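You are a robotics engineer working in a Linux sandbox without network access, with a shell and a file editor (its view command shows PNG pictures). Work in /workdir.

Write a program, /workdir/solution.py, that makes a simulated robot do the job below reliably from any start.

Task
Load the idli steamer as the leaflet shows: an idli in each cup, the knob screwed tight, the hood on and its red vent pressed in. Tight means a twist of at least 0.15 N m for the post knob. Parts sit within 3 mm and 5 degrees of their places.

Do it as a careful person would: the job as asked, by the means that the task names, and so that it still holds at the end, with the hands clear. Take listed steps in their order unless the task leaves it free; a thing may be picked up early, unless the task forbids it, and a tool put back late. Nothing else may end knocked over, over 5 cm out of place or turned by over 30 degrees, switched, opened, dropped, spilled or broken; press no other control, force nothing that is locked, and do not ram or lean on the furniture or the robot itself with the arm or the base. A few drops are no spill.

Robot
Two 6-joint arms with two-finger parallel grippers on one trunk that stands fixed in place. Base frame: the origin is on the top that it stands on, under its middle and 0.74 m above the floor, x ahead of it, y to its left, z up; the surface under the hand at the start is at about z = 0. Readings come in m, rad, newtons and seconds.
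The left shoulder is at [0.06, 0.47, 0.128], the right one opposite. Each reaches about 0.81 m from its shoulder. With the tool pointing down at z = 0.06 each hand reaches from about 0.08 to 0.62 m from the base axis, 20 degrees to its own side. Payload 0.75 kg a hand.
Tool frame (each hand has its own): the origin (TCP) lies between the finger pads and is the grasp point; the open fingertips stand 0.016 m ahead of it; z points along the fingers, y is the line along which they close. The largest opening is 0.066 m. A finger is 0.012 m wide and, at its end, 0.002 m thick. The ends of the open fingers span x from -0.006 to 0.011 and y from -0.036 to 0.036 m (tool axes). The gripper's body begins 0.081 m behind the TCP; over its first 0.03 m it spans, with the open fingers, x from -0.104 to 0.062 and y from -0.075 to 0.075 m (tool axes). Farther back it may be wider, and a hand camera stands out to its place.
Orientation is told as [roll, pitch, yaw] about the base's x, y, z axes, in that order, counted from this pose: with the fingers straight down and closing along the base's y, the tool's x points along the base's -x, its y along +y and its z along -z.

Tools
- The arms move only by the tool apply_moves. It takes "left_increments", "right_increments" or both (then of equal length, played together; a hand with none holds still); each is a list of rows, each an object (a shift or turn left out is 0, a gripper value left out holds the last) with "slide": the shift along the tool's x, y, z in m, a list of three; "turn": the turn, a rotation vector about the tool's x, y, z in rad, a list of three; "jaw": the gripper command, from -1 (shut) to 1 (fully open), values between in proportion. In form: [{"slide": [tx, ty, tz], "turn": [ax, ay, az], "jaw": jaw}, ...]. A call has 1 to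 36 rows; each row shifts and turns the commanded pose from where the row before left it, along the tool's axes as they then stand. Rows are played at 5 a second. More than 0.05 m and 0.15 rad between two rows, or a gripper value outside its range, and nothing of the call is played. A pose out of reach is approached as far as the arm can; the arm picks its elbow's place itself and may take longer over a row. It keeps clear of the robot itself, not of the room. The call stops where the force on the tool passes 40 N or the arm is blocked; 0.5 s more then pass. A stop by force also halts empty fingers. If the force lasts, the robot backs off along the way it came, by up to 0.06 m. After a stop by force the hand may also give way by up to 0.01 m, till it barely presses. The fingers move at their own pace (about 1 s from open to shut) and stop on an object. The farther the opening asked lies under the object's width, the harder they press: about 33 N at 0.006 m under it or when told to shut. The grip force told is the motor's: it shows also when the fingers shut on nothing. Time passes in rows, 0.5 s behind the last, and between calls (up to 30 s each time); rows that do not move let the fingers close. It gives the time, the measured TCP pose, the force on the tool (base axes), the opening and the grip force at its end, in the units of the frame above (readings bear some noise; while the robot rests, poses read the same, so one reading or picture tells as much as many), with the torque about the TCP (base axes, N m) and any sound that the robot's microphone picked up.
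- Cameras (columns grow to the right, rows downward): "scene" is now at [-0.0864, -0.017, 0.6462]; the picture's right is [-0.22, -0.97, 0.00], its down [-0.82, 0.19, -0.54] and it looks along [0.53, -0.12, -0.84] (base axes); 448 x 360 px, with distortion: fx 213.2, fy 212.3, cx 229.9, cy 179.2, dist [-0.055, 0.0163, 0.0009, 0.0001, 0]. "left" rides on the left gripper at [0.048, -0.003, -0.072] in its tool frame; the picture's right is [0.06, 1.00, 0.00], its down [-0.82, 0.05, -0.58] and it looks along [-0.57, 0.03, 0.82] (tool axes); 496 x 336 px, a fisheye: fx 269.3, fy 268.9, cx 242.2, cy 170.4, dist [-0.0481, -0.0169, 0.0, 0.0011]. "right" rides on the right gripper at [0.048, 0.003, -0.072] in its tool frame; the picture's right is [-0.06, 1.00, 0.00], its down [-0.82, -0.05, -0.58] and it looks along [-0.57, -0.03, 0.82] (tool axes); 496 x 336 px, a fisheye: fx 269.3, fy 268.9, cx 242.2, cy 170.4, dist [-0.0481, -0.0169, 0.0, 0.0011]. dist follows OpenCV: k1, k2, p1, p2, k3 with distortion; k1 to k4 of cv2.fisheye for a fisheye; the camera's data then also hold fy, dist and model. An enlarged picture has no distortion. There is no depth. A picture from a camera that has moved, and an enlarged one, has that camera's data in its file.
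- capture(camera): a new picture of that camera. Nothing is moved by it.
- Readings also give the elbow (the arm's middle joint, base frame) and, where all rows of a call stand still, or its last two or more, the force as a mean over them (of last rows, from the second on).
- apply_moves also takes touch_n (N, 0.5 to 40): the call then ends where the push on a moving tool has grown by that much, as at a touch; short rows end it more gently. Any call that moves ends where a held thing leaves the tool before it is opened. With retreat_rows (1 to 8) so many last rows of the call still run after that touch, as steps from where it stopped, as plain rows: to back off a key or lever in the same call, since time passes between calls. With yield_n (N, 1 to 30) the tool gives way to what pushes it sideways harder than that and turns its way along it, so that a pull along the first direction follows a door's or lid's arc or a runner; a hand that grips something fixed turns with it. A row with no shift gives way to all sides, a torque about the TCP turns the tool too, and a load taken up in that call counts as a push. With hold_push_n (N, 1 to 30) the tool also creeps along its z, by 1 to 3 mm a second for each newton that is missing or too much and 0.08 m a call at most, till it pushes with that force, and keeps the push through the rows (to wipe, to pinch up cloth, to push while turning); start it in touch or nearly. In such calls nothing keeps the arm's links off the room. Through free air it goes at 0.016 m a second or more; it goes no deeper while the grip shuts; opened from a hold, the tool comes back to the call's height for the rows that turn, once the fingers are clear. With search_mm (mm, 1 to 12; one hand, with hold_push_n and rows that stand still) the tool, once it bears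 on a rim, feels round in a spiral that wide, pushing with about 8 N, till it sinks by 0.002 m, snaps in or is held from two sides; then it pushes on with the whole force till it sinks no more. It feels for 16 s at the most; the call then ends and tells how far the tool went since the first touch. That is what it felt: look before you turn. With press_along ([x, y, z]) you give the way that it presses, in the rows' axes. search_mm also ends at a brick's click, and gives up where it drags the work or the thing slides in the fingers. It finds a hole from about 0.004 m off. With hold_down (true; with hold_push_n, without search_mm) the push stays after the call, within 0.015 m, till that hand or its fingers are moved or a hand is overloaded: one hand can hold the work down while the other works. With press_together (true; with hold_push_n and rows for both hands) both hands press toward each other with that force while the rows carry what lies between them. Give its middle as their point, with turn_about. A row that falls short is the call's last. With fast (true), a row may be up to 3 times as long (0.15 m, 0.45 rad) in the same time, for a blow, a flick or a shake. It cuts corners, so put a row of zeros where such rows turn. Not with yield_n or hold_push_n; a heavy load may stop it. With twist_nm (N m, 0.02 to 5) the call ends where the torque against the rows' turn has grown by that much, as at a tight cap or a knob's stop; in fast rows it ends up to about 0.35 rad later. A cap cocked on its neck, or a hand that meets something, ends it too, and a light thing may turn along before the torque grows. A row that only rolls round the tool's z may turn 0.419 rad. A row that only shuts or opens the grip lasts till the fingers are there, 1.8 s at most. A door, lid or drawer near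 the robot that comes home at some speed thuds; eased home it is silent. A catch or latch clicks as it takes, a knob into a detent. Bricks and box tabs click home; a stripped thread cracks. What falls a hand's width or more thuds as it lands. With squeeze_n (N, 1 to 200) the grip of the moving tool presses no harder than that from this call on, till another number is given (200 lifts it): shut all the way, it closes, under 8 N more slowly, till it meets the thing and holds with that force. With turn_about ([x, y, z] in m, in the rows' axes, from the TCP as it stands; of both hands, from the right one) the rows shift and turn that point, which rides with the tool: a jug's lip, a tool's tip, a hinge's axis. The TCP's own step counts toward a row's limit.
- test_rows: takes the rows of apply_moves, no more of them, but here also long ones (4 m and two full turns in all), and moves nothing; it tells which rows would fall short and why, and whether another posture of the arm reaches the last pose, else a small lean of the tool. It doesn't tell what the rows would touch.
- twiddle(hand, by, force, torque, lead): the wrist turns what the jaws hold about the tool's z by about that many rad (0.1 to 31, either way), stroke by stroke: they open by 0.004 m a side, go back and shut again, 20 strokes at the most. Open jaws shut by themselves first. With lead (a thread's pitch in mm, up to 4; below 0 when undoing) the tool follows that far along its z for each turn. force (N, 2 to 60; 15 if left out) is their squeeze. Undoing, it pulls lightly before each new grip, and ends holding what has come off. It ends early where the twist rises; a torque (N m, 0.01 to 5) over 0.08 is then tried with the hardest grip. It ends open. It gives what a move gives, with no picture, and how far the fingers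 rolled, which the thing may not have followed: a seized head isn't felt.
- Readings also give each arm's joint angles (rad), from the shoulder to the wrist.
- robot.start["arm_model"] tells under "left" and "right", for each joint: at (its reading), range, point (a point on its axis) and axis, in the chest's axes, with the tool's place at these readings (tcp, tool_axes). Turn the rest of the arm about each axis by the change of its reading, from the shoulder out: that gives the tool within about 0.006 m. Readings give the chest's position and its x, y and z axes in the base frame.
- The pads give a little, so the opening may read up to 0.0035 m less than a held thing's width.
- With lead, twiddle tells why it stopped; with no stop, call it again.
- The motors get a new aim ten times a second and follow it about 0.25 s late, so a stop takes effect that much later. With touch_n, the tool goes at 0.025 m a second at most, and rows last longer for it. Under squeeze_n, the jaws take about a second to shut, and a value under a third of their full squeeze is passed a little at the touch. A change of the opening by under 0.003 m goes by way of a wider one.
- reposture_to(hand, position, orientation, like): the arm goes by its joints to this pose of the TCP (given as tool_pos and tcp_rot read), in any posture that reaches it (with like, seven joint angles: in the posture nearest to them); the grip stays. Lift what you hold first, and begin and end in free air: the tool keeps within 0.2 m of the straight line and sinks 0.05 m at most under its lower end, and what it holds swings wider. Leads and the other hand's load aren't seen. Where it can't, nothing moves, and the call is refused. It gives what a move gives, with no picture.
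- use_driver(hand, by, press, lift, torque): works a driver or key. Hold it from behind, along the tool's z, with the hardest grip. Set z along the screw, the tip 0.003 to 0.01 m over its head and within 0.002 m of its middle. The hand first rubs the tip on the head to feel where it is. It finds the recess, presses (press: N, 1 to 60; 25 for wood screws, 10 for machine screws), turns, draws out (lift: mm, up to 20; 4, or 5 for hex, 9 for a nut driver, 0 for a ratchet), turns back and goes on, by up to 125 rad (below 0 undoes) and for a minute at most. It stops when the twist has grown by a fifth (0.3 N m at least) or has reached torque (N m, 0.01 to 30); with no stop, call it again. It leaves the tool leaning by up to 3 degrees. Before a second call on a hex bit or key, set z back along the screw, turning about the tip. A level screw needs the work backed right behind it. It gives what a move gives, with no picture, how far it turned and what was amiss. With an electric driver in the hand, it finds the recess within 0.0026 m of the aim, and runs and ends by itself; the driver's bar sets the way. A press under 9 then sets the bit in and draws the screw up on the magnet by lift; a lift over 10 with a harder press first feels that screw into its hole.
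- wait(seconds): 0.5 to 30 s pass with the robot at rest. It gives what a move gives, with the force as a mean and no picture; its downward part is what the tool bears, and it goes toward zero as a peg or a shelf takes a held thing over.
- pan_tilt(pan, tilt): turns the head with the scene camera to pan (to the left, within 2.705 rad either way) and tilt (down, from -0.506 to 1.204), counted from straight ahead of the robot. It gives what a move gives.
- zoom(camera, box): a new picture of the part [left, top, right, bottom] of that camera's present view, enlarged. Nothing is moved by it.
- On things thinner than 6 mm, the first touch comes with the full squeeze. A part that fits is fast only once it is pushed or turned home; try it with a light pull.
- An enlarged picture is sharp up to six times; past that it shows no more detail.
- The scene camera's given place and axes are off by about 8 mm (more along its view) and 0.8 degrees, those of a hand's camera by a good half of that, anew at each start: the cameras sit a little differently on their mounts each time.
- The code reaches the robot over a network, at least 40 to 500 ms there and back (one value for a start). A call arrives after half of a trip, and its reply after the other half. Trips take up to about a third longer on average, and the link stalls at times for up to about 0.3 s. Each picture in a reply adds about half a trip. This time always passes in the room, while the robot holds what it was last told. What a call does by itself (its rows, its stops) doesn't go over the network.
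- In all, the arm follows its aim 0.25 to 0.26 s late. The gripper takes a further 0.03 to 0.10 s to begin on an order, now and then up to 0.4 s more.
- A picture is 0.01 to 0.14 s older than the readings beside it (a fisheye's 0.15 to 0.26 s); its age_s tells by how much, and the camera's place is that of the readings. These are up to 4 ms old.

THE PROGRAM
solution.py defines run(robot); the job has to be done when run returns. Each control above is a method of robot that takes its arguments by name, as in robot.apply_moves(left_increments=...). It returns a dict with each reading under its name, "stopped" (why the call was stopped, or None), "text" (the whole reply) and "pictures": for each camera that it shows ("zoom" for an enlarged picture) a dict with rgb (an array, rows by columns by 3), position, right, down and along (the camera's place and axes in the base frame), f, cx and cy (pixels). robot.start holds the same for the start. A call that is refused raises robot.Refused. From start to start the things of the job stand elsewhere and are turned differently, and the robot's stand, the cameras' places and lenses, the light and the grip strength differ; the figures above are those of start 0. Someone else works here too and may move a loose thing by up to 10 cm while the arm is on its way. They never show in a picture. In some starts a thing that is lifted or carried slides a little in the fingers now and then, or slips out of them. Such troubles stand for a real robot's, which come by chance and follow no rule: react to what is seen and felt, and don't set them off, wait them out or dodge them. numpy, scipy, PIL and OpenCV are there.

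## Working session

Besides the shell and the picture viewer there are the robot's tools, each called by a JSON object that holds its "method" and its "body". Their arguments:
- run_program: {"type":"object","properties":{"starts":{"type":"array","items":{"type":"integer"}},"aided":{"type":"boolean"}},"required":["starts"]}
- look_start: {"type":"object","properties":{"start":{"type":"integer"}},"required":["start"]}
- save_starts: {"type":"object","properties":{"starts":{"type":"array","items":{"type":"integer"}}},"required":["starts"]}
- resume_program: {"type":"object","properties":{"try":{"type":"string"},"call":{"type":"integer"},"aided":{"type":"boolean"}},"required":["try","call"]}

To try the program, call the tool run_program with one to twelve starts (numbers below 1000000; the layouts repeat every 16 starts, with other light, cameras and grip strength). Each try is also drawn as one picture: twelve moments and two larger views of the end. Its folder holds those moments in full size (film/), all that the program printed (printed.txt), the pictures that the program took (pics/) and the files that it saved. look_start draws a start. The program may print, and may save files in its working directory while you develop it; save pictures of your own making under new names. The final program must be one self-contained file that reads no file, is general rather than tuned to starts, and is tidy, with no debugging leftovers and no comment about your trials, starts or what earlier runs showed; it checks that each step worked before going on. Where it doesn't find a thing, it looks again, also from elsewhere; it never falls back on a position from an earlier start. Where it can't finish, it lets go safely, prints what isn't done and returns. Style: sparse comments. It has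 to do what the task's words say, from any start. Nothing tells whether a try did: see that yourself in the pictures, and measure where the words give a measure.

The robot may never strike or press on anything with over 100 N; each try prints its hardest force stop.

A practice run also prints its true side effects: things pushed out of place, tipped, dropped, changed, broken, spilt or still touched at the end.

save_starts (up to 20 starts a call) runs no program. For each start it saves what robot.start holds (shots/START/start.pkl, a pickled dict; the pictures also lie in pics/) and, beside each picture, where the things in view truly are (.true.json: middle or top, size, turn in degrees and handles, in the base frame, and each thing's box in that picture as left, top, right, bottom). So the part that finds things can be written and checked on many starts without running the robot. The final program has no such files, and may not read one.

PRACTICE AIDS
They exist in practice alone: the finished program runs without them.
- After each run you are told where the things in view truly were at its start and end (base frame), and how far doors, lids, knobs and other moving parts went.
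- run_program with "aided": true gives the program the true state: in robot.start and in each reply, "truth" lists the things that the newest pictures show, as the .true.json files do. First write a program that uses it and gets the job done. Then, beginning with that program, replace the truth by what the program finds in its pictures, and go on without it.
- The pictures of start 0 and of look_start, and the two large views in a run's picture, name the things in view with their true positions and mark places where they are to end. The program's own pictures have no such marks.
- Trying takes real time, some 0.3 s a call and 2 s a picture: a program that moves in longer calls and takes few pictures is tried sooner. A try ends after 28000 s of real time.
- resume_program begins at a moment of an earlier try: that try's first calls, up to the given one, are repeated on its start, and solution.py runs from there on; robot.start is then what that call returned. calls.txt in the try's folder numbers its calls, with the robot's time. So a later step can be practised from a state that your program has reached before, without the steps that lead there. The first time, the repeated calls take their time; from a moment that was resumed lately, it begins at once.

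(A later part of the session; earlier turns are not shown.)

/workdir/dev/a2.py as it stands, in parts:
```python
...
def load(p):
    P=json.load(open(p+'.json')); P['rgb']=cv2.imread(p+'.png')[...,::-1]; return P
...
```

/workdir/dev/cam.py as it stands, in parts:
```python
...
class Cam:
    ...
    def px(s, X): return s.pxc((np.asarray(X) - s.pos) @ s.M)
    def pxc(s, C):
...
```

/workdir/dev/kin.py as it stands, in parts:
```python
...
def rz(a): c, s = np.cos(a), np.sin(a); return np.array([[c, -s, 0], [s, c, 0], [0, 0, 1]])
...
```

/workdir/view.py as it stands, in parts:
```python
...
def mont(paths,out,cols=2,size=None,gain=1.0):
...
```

View /workdir/tmp/a.png

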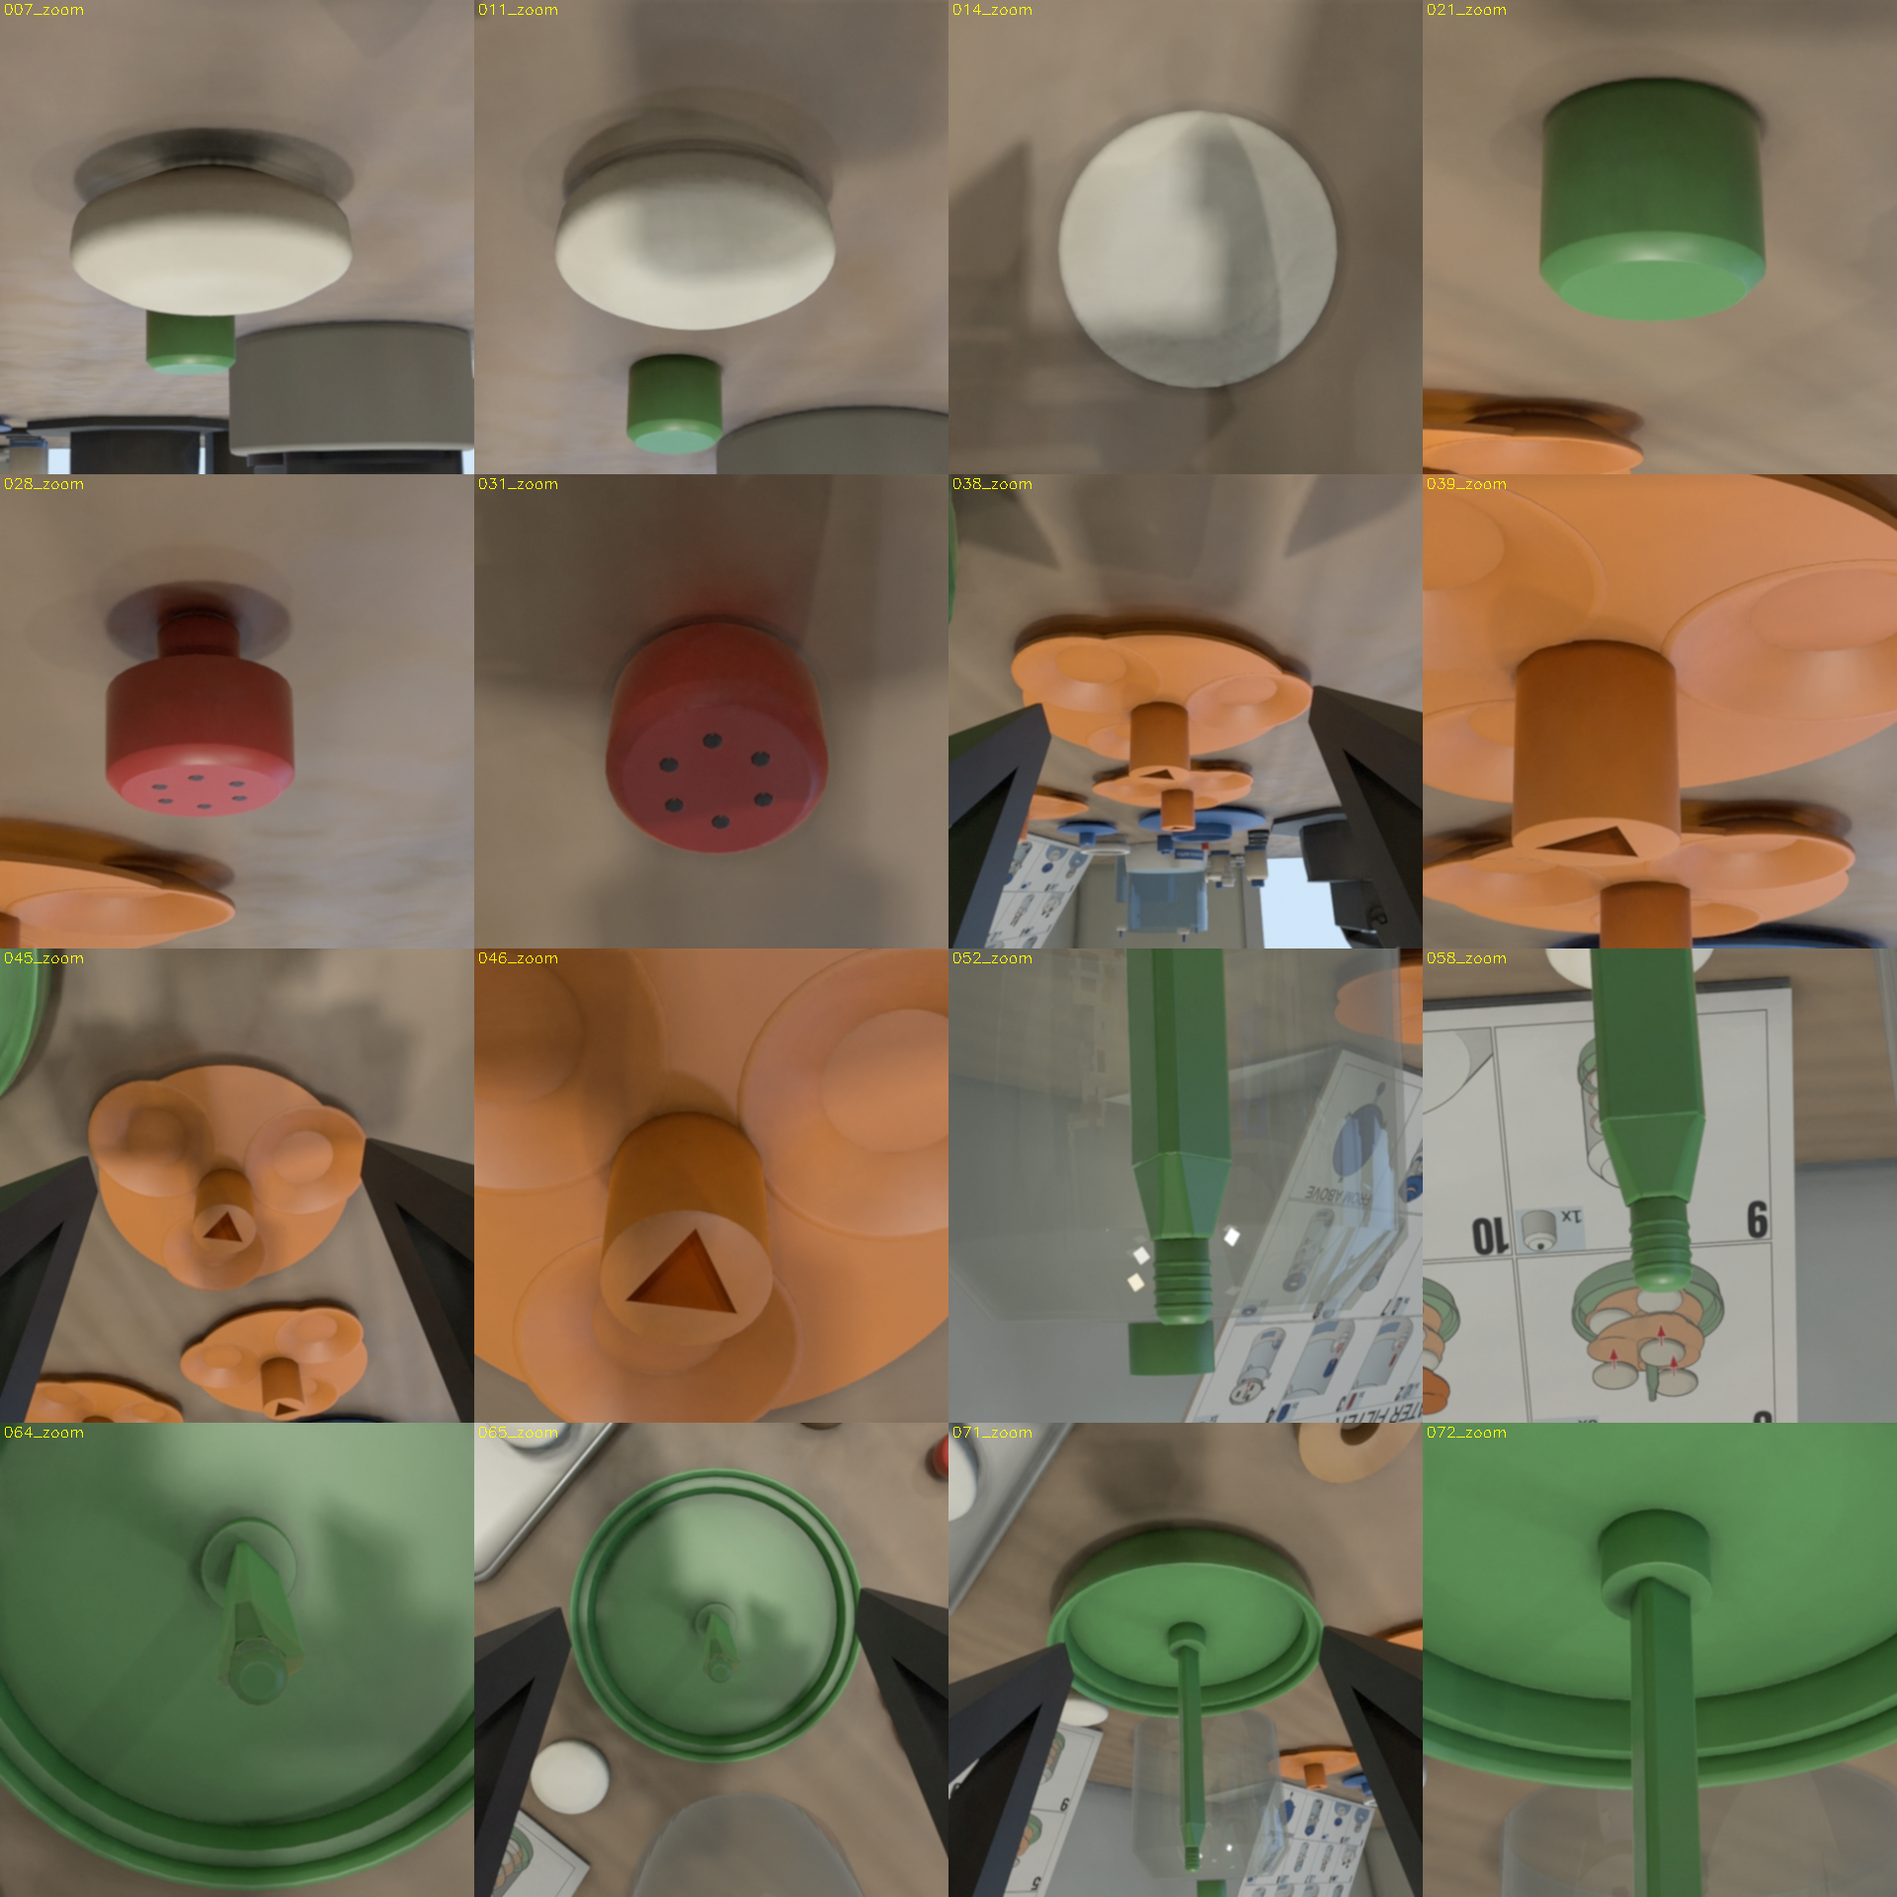

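View /workdir/tmp/v.png

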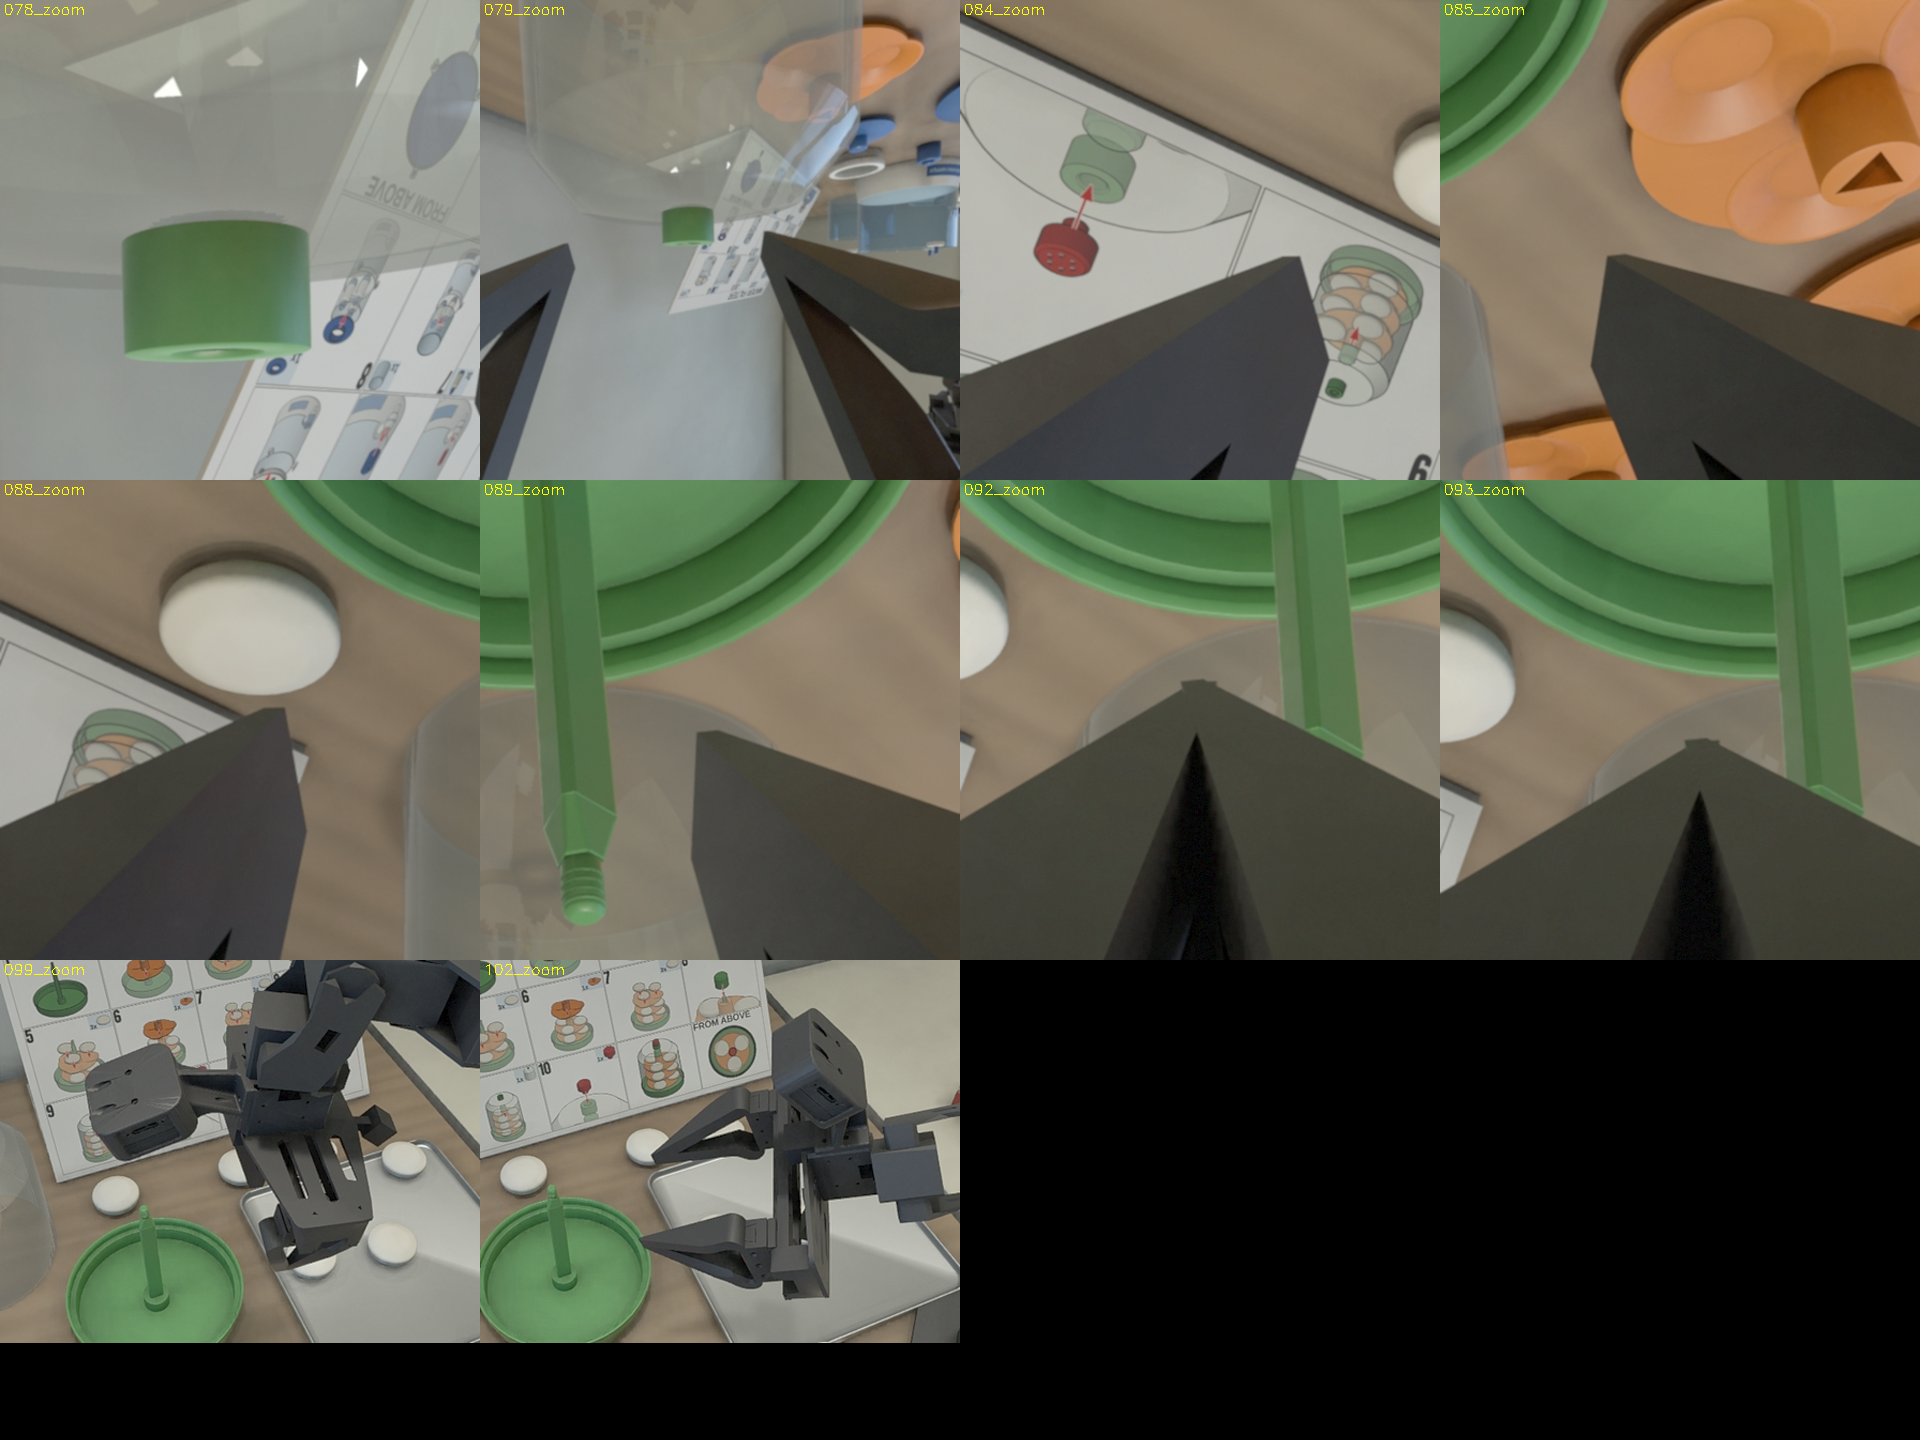

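```bash
cd /workdir && cat > dev/a3.py <<'E'
import sys; sys.path.insert(0,'/workdir/dev'); sys.path.insert(0,'/workdir')
from kin import *; from cam import *; from view import mont
import glob,json
# colour statistics of the parts over the 16 starts
out={}
for s in range(16):
    d=pickle.load(open(f'shots/{s}/start.pkl','rb'))
    for cam in ('scene','right','left'):
        rgb=d['pictures'][cam]['rgb'].astype(float)+2
        for t in json.load(open(f'shots/{s}/pics/000_{cam}.true.json'))['things']:
            if 'box' not in t or t['name']=='steamer hood': continue
            l,tp,r,b=t['box']
            if l<0 or tp<0 or r>=rgb.shape[1] or b>=rgb.shape[0]: continue
            w,h=r-l,b-tp
            p=rgb[tp+h//3:b-h//3+1,l+w//3:r-w//3+1].reshape(-1,3); m=np.median(p,0)
            if m.max()>50: out.setdefault((t['name'],cam=='scene'),[]).append([np.log(m[1]/m[0]),np.log(m[2]/m[1]),m.mean()])
    c=Cam(d['pictures']['scene']); rgb=c.rgb.astype(float)+2
    for X in ([.1,.15,0],[.12,.1,0]):
        u=c.px(X).astype(int); m=np.median(rgb[u[1]-3:u[1]+3,u[0]-3:u[0]+3].reshape(-1,3),0); out.setdefault(('table',True),[]).append([np.log(m[1]/m[0]),np.log(m[2]/m[1]),m.mean()])
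for k,v in sorted(out.items()): print(k,len(v),np.percentile(v,[3,50,97],axis=0).T.round(2).tolist())
d='runs/006_start6/pics/'
f=sorted(glob.glob(d+'*right.png'))[-3:]
mont(f+[d+'091_right.png'][:0],'tmp/v.png',2,900,2.0); print(f)
log=pickle.load(open('runs/006_start6/log.pkl','rb'))
print([(e[4]['right']['right_width'],e[4]['right']['right_grasp_force']) for e in log if e[0]=='pic' and e[2]=='fing'])
E
python3 dev/a3.py
```

```text
('idli', False) 85 [[-0.08, -0.03, 0.1], [-0.18, -0.11, -0.04], [154.25, 192.0, 231.64]]
('idli', True) 144 [[-0.11, -0.04, -0.0], [-0.19, -0.12, -0.07], [147.76, 183.42, 233.36]]
('idli mould', False) 16 [[-0.66, -0.61, -0.55], [-0.91, -0.84, -0.62], [93.27, 107.5, 132.32]]
('idli mould', True) 48 [[-0.7, -0.63, -0.57], [-0.97, -0.83, -0.69], [81.57, 101.33, 129.33]]
('post knob', False) 1 [[0.51, 0.51, 0.51], [-0.64, -0.64, -0.64], [88.83, 88.83, 88.83]]
('post knob', True) 16 [[0.29, 0.4, 0.48], [-0.64, -0.54, -0.44], [69.98, 102.5, 141.53]]
('steam vent', False) 7 [[-1.16, -1.14, -0.73], [-0.21, -0.15, -0.04], [82.0, 85.0, 129.43]]
('steam vent', True) 16 [[-1.1, -0.99, -0.79], [-0.27, -0.12, -0.06], [68.36, 93.75, 131.57]]
('steamer dish', False) 9 [[0.43, 0.52, 0.59], [-0.65, -0.59, -0.53], [74.55, 90.67, 107.75]]
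('steamer dish', True) 16 [[0.47, 0.54, 0.59], [-0.75, -0.68, -0.62], [62.16, 74.83, 92.13]]
('table', True) 32 [[-0.24, -0.17, -0.14], [-0.29, -0.23, -0.18], [94.72, 112.67, 139.06]]
['runs/006_start6/pics/083_right.png', 'runs/006_start6/pics/087_right.png', 'runs/006_start6/pics/091_right.png']
[(0.0659, 0.1), (0.0659, 0.1), (0.0659, 0.1), (0.0328, 0.1), (0.0328, 0.1), (0.0328, 0.1), (0.0, 25.4), (0.0, 25.4), (0.0, 25.4)]
```

View /workdir/tmp/v.png

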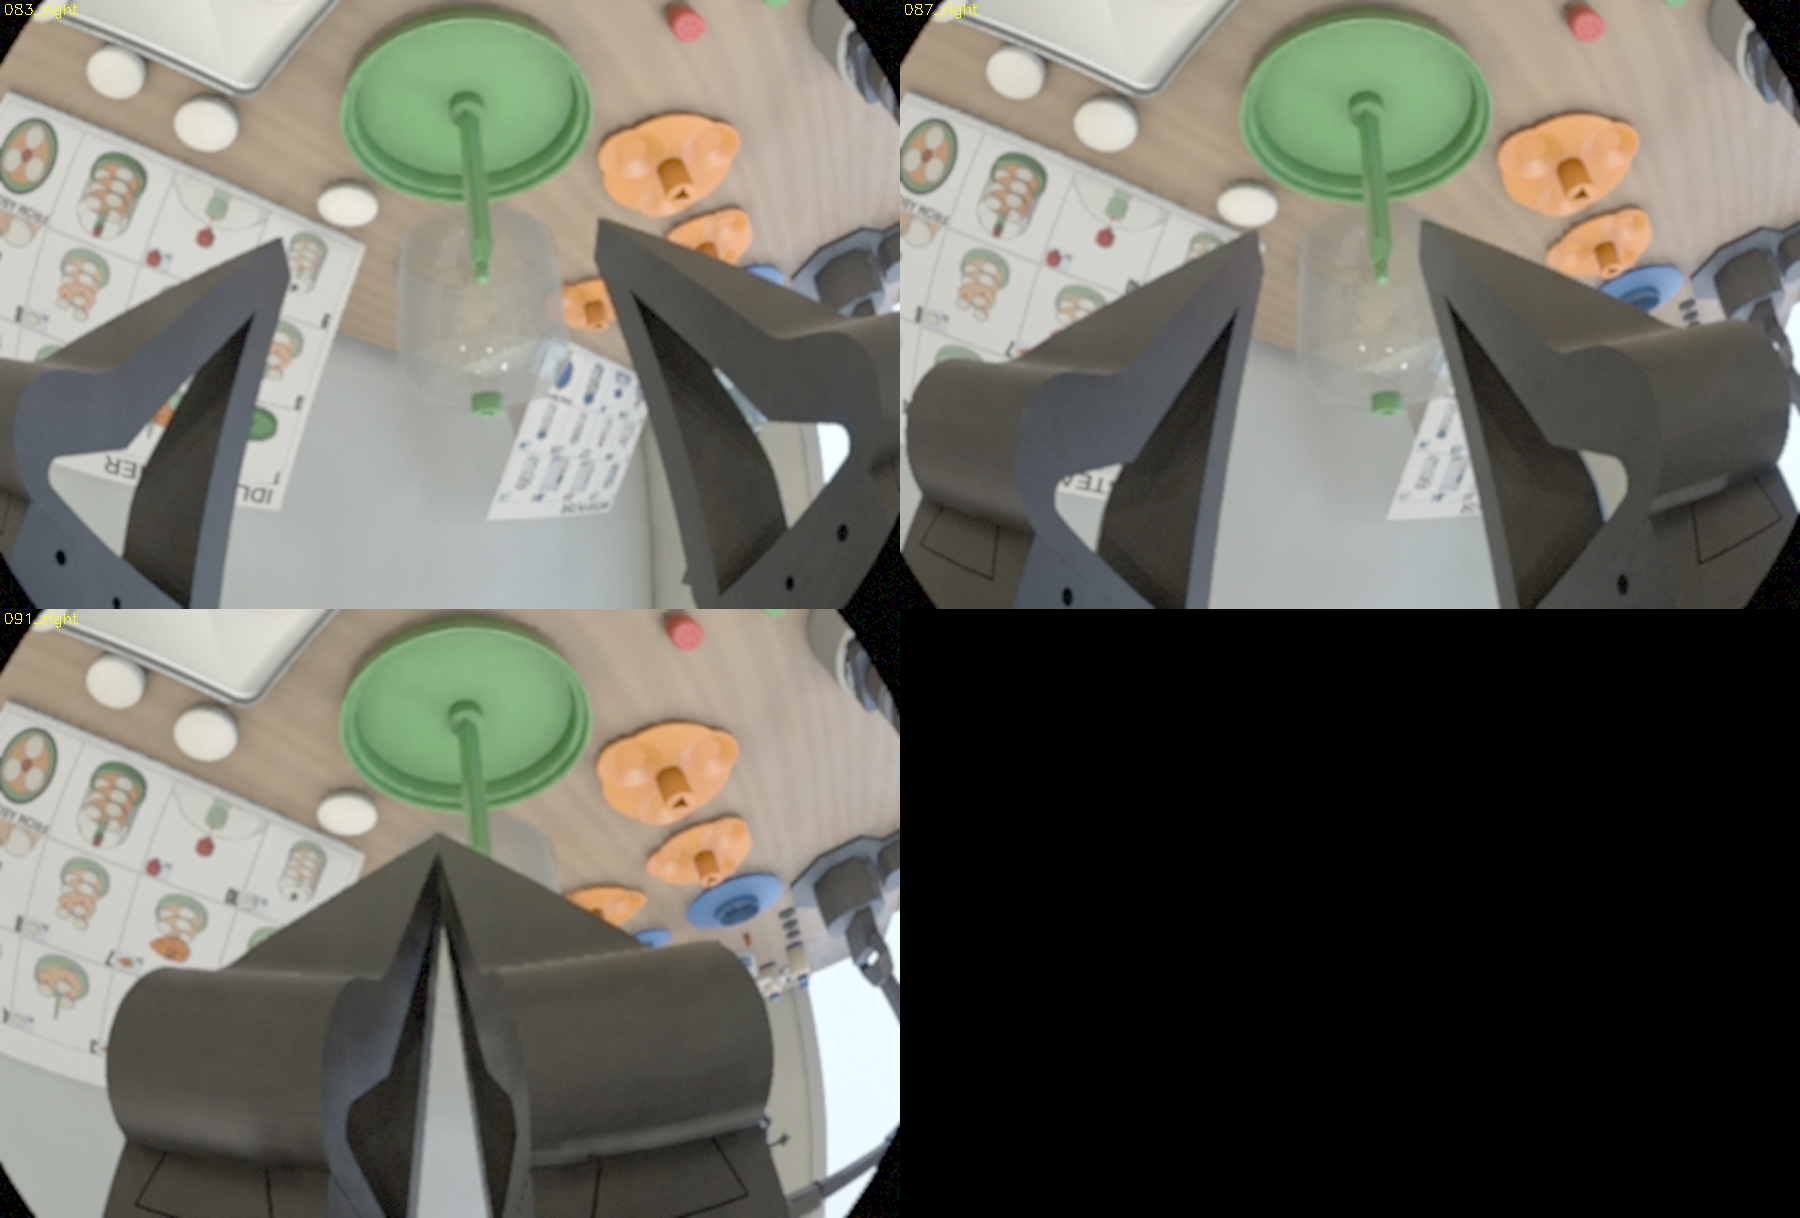

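```bash
cd /workdir && cat > dev/shp.py <<'E'
import numpy as np, cv2
from scipy.spatial.transform import Rotation as Rot
from kin import *
from cam import *
MM = 1e-3
def unit(v): return v / (np.linalg.norm(v, axis=-1, keepdims=True) + 1e-12)
def trans(p=(0, 0, 0), R=None):
    T = np.eye(4); T[:3, 3] = p
    if R is not None: T[:3, :3] = R
    return T
def inv(T): return trans(-T[:3, :3].T @ T[:3, 3], T[:3, :3].T)
def put(T, X): return np.asarray(X) @ T[:3, :3].T + T[:3, 3]
def step(d): return trans(d[:3], Rot.from_rotvec(d[3:6]).as_matrix())
def gap(T): return np.r_[T[:3, 3], Rot.from_matrix(T[:3, :3]).as_rotvec()]

class Shape:
    """Sharp edges (point, tangent, two face normals), cone faces and a solid test; built in mm."""
    def __init__(s, colour):
        s.colour, s.E, s.cones, s.solids = colour, np.zeros((0, 4, 3)), [], []
    def add(s, X, T, N1, N2):
        s.E = np.concatenate([s.E, np.stack(np.broadcast_arrays(X * MM, T, N1, N2), 1)])
    def lathe(s, prof, edges, cones=(), at=(0, 0), keep=None, solid=True, n=None):
        P = np.array(prof, float); t = unit(np.roll(P, -1, 0) - P); N = np.c_[t[:, 1], -t[:, 0]]; c = np.r_[at, 0]
        for i in edges:
            a = np.linspace(0, 2 * np.pi, n or int(np.clip(P[i, 0] * 3, 36, 144)), endpoint=False)
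            e = np.c_[np.cos(a), np.sin(a), 0 * a]; X = c + e * P[i, 0] + [0, 0, P[i, 1]]
            k = keep(X) if keep else a >= 0
            s.add(X[k], np.cross([0, 0, 1], e[k]), *[e[k] * m[0] + [0, 0, m[1]] for m in (N[i - 1], N[i])])
        s.cones += [(c * MM, P[i] * MM, P[i + 1] * MM, N[i]) for i in cones]
        if solid:
            grid = np.zeros((int(P[:, 1].max() * 4) + 3, int(P[:, 0].max() * 4) + 3), np.uint8)
            cv2.fillPoly(grid, [np.round(P * 4 + [0, 1]).astype(np.int32)], 1)
            s.solids.append(lambda X: grid[np.clip(X[..., 2] * 4 + 1.5, 0, len(grid) - 1).astype(int), np.minimum(np.hypot(X[..., 0] - c[0], X[..., 1] - c[1]) * 4 + .5, grid.shape[1] - 1).astype(int)] > 0)
        return s
    def line(s, a, b, n1, n2, n):
        a, b = np.array(a, float), np.array(b, float)
        s.add(a + np.linspace(.1, .9, n)[:, None] * (b - a), unit(b - a), unit(np.array(n1, float)), unit(np.array(n2, float)))
    def hides(s, X, eye):
        d = unit(eye - X)[:, None]; t = np.r_[np.arange(2.5, 12, 1.2), np.arange(12, 170, 2.)][:, None]
        Y = X[:, None] / MM + d * t; hit = np.zeros(Y.shape[:2], bool)
        for f in s.solids: hit |= f(Y)
        return (hit & (t[:, 0] * MM < np.linalg.norm(eye - X, axis=1)[:, None])).any(1)
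    def outline(s, eye):
        """Visible edge points: place, tangent, outward direction, and whether each is a silhouette."""
        X, T, N1, N2 = s.E.transpose(1, 0, 2); v = unit(eye - X)
        f1, f2 = (N1 * v).sum(1), (N2 * v).sum(1)
        k = np.maximum(f1, f2) > .03
        X, T, O, sil = [X[k]], [T[k]], [unit(N1 + N2)[k]], [(np.minimum(f1, f2) < .03)[k]]
        for c, a, b, n in s.cones:
            e = eye - c; q = (a[0] - n[1] * (e[2] - a[1]) / n[0]) / (np.hypot(e[0], e[1]) + 1e-9)
            if abs(q) < 1:
                for ang in np.arctan2(e[1], e[0]) + np.arccos(q) * np.array([-1, 1]):
                    B = np.array([[np.cos(ang), np.sin(ang), 0], [0, 0, 1]]); m = int(np.clip(np.linalg.norm(b - a) / 1.2e-3, 3, 16))
                    X.append(c + (a + np.linspace(.12, .88, m)[:, None] * (b - a)) @ B); T.append(np.tile(unit(b - a) @ B, (m, 1)))
                    O.append(np.tile(n @ B, (m, 1))); sil.append(np.ones(m, bool))
        X, T, O, sil = map(np.concatenate, (X, T, O, sil))
        k = ~s.hides(X + O * 6e-4, eye)
        return X[k], T[k], O[k], sil[k]

DIM = dict(d_rim=89, d_h=30, d_foot=85, d_in=86, d_lz=21, d_lr=81, d_fr=79, d_fz=3, c_r=13, c_z=17, p_in=5., p_c=8.5, p_z1=130, p_z2=143, p_s=.6, s_r=4, s_z=157, s_c=1.5,
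           h_r=14, h_z=42, t_r=11.5, pl_r=63, pl_z=10.5, pl_t=2., cu_c=42, cu_r=30, cu_f=13.5, cu_z=2,
           i_r=26.5, i_z2=15, i_r1=25.5, i_z1=7, i_r0=12, i_r3=12, i_h=22.5,
           k_r=14, k_h=22, k_cz=2, k_cr=2, v_r=13, v_h=24, v_z=8, v_s=5.7, v_cz=2, v_cr=2,
           g_r=14.5, g_z0=159, g_z=176, g_h=6.3, o_r=84.5, o_r1=82, o_z1=135, o_r2=61, o_z2=158)
def dish(g):
    s = Shape('green')
    s.lathe([(0, 0), (g['d_foot'], 0), (g['d_rim'], g['d_h']), (g['d_in'], g['d_h']), (g['d_in'] - 1, g['d_lz']), (g['d_lr'], g['d_lz']), (g['d_fr'], g['d_fz']), (g['c_r'], g['d_fz']), (g['c_r'], g['c_z']), (0, g['c_z'])], [1, 2, 5, 6, 7, 8], [1, 7])
    s.lathe([(0, g['p_z2']), (g['s_r'], g['p_z2']), (g['s_r'], g['s_z'] - g['s_c']), (g['s_r'] - g['s_c'], g['s_z']), (0, g['s_z'])], [2, 3], [1, 2])
    h = (g['p_in'] - g['p_c'] / 2) / np.sin(np.pi / 3)
    V = np.array([rz(k * 2 * np.pi / 3) @ [g['p_c'], y, 0] for k in range(3) for y in (-h, h)])
    rings = [V + [0, 0, g['c_z']], V + [0, 0, g['p_z1']], V * g['p_s'] + [0, 0, g['p_z2']]]
    N = [[np.cross(a[(k + 1) % 6] - a[k], b[k] - a[k]) for k in range(6)] for a, b in zip(rings, rings[1:])]
    for k in range(6):
        s.line(rings[0][k], rings[1][k], N[0][k - 1], N[0][k], 24); s.line(rings[1][k], rings[2][k], N[1][k - 1], N[1][k], 6)
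        if k % 2: s.line(rings[1][k], rings[1][(k + 1) % 6], N[0][k], N[1][k], 6)
    A = unit(np.array(N[0])); b = (A * V).sum(1)
    s.solids.append(lambda X: (X[..., 2] > 0) & (X[..., 2] < g['p_z2']) & ((X @ A.T) < b * np.interp(X[..., 2:], [g['p_z1'], g['p_z2']], [1, g['p_s']])).all(-1))
    return s
def mould(g):
    s = Shape('orange'); z = g['pl_z']
    C = np.array([rz(np.pi + k * 2 * np.pi / 3)[:2, 0] * g['cu_c'] for k in range(3)])
    far = lambda X: np.linalg.norm(X[..., None, :2] - C, axis=-1).min(-1)
    s.lathe([(0, 0), (g['h_r'], 0), (g['h_r'], z), (g['h_r'], g['h_z']), (0, g['h_z'])], [3], [2])
    s.lathe([(g['h_r'] + 9, z), (g['h_r'], z), (g['h_r'], z + 9)], [1], keep=lambda X: far(X) > g['cu_r'] + 1, solid=False)
    s.lathe([(0, z - g['pl_t']), (g['pl_r'], z - g['pl_t']), (g['pl_r'], z), (0, z)], [2], keep=lambda X: far(X) > g['cu_r'] + 1, solid=False)
    for c in C:
        P = [(0, 0), (g['cu_f'], 0), (g['cu_r'], z - 1.5), (g['cu_r'], z), (g['cu_r'] - 1, z), (g['cu_f'], g['cu_z']), (0, g['cu_z'])]
        s.lathe(P, [3], at=c, keep=lambda X: np.hypot(X[:, 0], X[:, 1]) > g['pl_r'] + 1, solid=False)
        s.lathe(P, [5], at=c, solid=False)
    V = [rz(k * 2 * np.pi / 3) @ [g['t_r'], 0, g['h_z']] for k in range(3)]
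    for k in range(3): s.line(V[k - 1], V[k], [0, 0, 1], -(V[k - 1] + V[k]) * [1, 1, 0], 14)
    s.solids.append(lambda X: ((np.hypot(X[..., 0], X[..., 1]) < g['pl_r']) | (far(X) < g['cu_r'])) & (np.abs(X[..., 2] - np.interp(far(X), [g['cu_f'], g['cu_r']], [g['cu_z'], z]) + 1.5) < 1.4))
    return s
def idli(g):
    return Shape('white').lathe([(0, 0), (g['i_r0'], 0), (g['i_r1'], g['i_z1']), (g['i_r'], g['i_z2']), (g['i_r3'], g['i_h']), (0, g['i_h'])], [1, 2, 3, 4], [1, 2, 3])
def knob(g):
    return Shape('green').lathe([(0, 0), (g['k_r'], 0), (g['k_r'], g['k_h'] - g['k_cz']), (g['k_r'] - g['k_cr'], g['k_h']), (0, g['k_h'])], [1, 2, 3], [1, 2])
def vent(g):
    return Shape('red').lathe([(0, 0), (g['v_s'] - 1, 0), (g['v_s'], 1.5), (g['v_s'], g['v_z']), (g['v_r'], g['v_z']), (g['v_r'], g['v_h'] - g['v_cz']), (g['v_r'] - g['v_cr'], g['v_h']), (0, g['v_h'])], [1, 4, 5, 6], [2, 4, 5])
def hoodknob(g):
    return Shape('green').lathe([(g['g_h'], g['g_z0']), (g['g_r'], g['g_z0']), (g['g_r'], g['g_z']), (g['g_h'], g['g_z'])], [1, 2, 3], [1])
def glass(g):
    return Shape('any').lathe([(0, 0), (g['o_r'], 0), (g['o_r1'], g['o_z1']), (g['o_r2'], g['o_z2']), (0, g['o_z2'])], [1, 2, 3], [1, 2])

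def chroma(rgb):
    L = np.log(rgb + 4.); return L[..., 1] - L[..., 0], L[..., 2] - L[..., 1]
def ramp(x, a, b): return np.clip((x - a) / (b - a), 0, 1)
def tint(rgb, colour):
    a, b = chroma(rgb)
    if colour == 'green': return ramp(a, .03, .2) * ramp(b, -.03, -.18)
    if colour == 'orange': return ramp(a + b, -.55, -.85) * ramp(a, -.2, -.33) * ramp(b, -.12, -.28)
    if colour == 'red': return ramp(a, -.35, -.55) * ramp(b - .5 * a, -.1, .1)
    if colour == 'white': return ramp(a, -.2, -.13) * ramp(a, .14, .08) * ramp(rgb.max(-1), 35, 60)
    return np.ones(rgb.shape[:-1])

def measure(cam, shape, T, reach, others=(), outer=False):
    """Seeks each model edge along its normal. T is the shape's pose in the camera's frame."""
    X, Tn, O, sil = shape.outline(inv(T)[:3, 3])
    if outer or shape.colour == 'white': X, Tn, O, sil = X[sil], Tn[sil], O[sil], sil[sil]
    C = put(T, X); uv = cam.pxc(C)
    k = (C[:, 2] > .02) & (uv > 3).all(1) & (uv < [cam.w - 4, cam.h - 4]).all(1)
    if cam.model == 'fisheye': k &= np.linalg.norm(uv - cam.c, axis=1) < 235
    for sh, To in others:
        Ti = inv(To); k[k] = ~sh.hides(put(Ti, C[k]), Ti[:3, 3])
    X, Tn, O, sil, uv = X[k], Tn[k], O[k], sil[k], uv[k]
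    if not len(X): return None
    t = unit(cam.pxc(put(T, X + Tn * 1e-4)) - uv); n = np.c_[t[:, 1], -t[:, 0]]
    n *= np.where(((cam.pxc(put(T, X + O * 1e-4)) - uv) * n).sum(1) < 0, -1, 1)[:, None]
    L = int(np.ceil(reach)); s = np.arange(-L - 3, L + 4)
    G = (uv[:, None, None] + s[:, None, None] * n[:, None, None] + np.array([-1.2, 0, 1.2])[:, None] * t[:, None, None]).astype(np.float32).reshape(len(X), -1, 2)
    if not hasattr(cam, 'soft'): cam.soft = cv2.GaussianBlur(cam.rgb.astype(np.float32), (0, 0), .7)
    P = cv2.remap(cam.soft, G[..., 0], G[..., 1], cv2.INTER_LINEAR, borderMode=cv2.BORDER_REPLICATE).reshape(len(X), len(s), 3, 3).mean(2)
    g = np.linalg.norm(P[:, 2:] - P[:, :-2], axis=2)
    m = tint(P, shape.colour); ins, out = m[:, :-6], m[:, 6:]
    gm, g0, gp = g[:, 1:-3], g[:, 2:-2], g[:, 3:-1]
    c = g0 / (P[:, 3:-3].mean(2) + 30)
    score = np.sqrt(c) * (g0 >= gm) * (g0 > gp) * (c > .012) * (ins * (1.05 - out) if outer else np.where(sil[:, None], ins * (1.3 - .3 * out), ins * out)) * np.exp(-.5 * (s[3:-3] / (.8 * reach)) ** 2)
    j = score.argmax(1); i = np.arange(len(X)); a, b, d = gm[i, j], g0[i, j], gp[i, j]
    off = s[3:-3][j] + .5 * (a - d) / np.minimum(a - 2 * b + d, -1e-6)
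    w = np.minimum(1, c[i, j] / .08) * (score[i, j] > .04)
    return dict(cam=cam, X=X, n=n, goal=uv + n * np.where(w > 0, off, 0)[:, None], w=w, sil=sil)
def misfit(m, T): return ((m['cam'].pxc(put(T, m['X'])) - m['goal']) * m['n']).sum(1)

def fit(cams, shape, T, reaches, prior=(.02, .02, .02, .1, .1, .1), others=(), outer_above=5):
    T0 = T; W0 = np.diag(1 / np.square(prior))
    for reach in reaches:
        ms = [m for m in (measure(c, shape, T, reach, others, reach > outer_above) for c in cams) if m]
        if not ms: return T, None, []
        w0 = np.concatenate([m['w'] for m in ms]); f = lambda T: np.concatenate([misfit(m, T) for m in ms])
        for sc in (reach / 2, reach / 3, reach / 4, reach / 4):
            r = f(T); J = np.array([(f(T @ step(e * 1e-5)) - r) / 1e-5 for e in np.eye(6)]).T
            w = w0 / (1 + (r / sc) ** 2) ** 2 / max(1., reach / 3) ** 2
            H = J.T @ (J * w[:, None])
            T = T @ step(-np.linalg.solve(H + W0, J.T @ (w * r) + W0 @ gap(inv(T0) @ T)))
    return T, H, ms
def draw(cam, ms, T, up=1):
    im = cv2.resize((255 * (cam.rgb[..., ::-1] / 255.) ** .75).astype(np.uint8), None, fx=up, fy=up, interpolation=cv2.INTER_CUBIC)
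    for m in ms:
        if m['cam'] is not cam: continue
        for u, r, w in zip(cam.pxc(put(T, m['X'])), misfit(m, T), m['w']):
            cv2.circle(im, tuple(int(x) for x in ((u + .5) * up - .5) * 8), 8, (255, 0, 255) if w == 0 else (255, 255, 0) if abs(r) < .8 else (0, 0, 255), -1, cv2.LINE_AA, 3)
    return im
E
cat > dev/a4.py <<'E'
import sys; sys.path.insert(0,'/workdir/dev'); sys.path.insert(0,'/workdir')
from shp import *; from view import mont
log=pickle.load(open('runs/006_start6/log.pkl','rb'))
groups=[]
for e in log:
    if e[0]=='pic' and e[2] in ('idli','knob','vent','mould','post','dish','hood'):
        if 'model' in e[3]: groups.append([e[2],[]])
        groups[-1][1].append(Cam(e[3]))
W={'idli':([.084,-.164,0],idli),'knob':([.076,-.071,0],knob),'vent':([.155,-.077,0],vent),'mould':([.2335,.06,0],mould),'post':([.325,-.11,0],dish),'dish':([.325,-.11,0],dish),'hood':([.46,.05,0],hoodknob)}
ims=[];res=[]
for tag,cams in groups:
    p,mk=W[tag]; sh=mk(DIM); c=cams[0]
    T=inv(trans(c.pos,c.M))@trans(p)
    # coarse: best rotation of the camera
    best=None
    X,Tn,O,sil=sh.outline(inv(T)[:3,3]); X=X[sil];O=O[sil]
    m=tint(c.rgb.astype(float),sh.colour)
    if tag=='idli': m=cv2.GaussianBlur(ramp(chroma(c.rgb)[0],-.12,-.06),(0,0),1)
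    m=cv2.GaussianBlur(m,(0,0),1.5)
    for a in np.arange(-.12,.12,.006):
        for b in np.arange(-.12,.12,.006):
            T2=step([0,0,0,a,b,0])@T
            def S(Y):
                u=np.round(c.pxc(put(T2,Y))).astype(int); return m[np.clip(u[:,1],0,335),np.clip(u[:,0],0,495)]
            sc=(S(X-O*.002)-S(X+O*.002)).sum()
            if best is None or sc>best[0]: best=(sc,T2)
    T=best[1]
    pr=(.02,.02,.02,.03,.03,.05)
    T,H,ms=fit(cams[:1],sh,T,[8,6,4,3],pr)
    T,H,ms=fit(cams[1:],sh,T,[10,8,5,4,3,3],pr,outer_above=20)
    res.append((tag,cams,T))
    for cc in cams[1:]: ims.append(draw(cc,ms,T))
    Tc=trans(p)@inv(T); print(tag,(1000*(Tc[:3,3]-c.pos)).round(1),np.degrees(Rot.from_matrix(Tc[:3,:3]@c.M.T).as_rotvec()).round(2))
pickle.dump(res,open('tmp/close.pkl','wb'))
mont(ims[:16],'tmp/v.png',4,496)
E
python3 dev/a4.py
```

```text
idli [-2.  12.2  2.1] [-3.16 -0.34  2.41]
idli [-1.  -3.1  2.6] [-0.88 -1.11  1.19]
idli [ 4.2 -0.9  6.8] [-0.49  0.68 -0.08]
knob [-1.3 -0.8  5.5] [-0.53 -0.84  0.62]
vent [-0.8 -1.5  2.1] [ 0.5  -0.97  2.35]
vent [ 0.6 -3.8  5.5] [-0.33  0.53 -0.01]
mould [ 1.9 -0.2  0.9] [-0.69 -0.83  3.19]
mould [ 3.  -2.   2.4] [-0.79 -0.32  2.77]
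post [-10.9  -4.5  -6.6] [ 0.49 -2.28 -1.61]
post [-9.7  2.2  0.4] [-1.26 -2.11 -0.51]
post [ 0.9 -7.3  6.4] [ 0.09 -0.01  4.85]
dish [-5.8 -4.3  2.3] [-1.   -0.85  0.75]
hood [ 0.4  0.5 -9.5] [ 1.18 -2.99  1.06]
```

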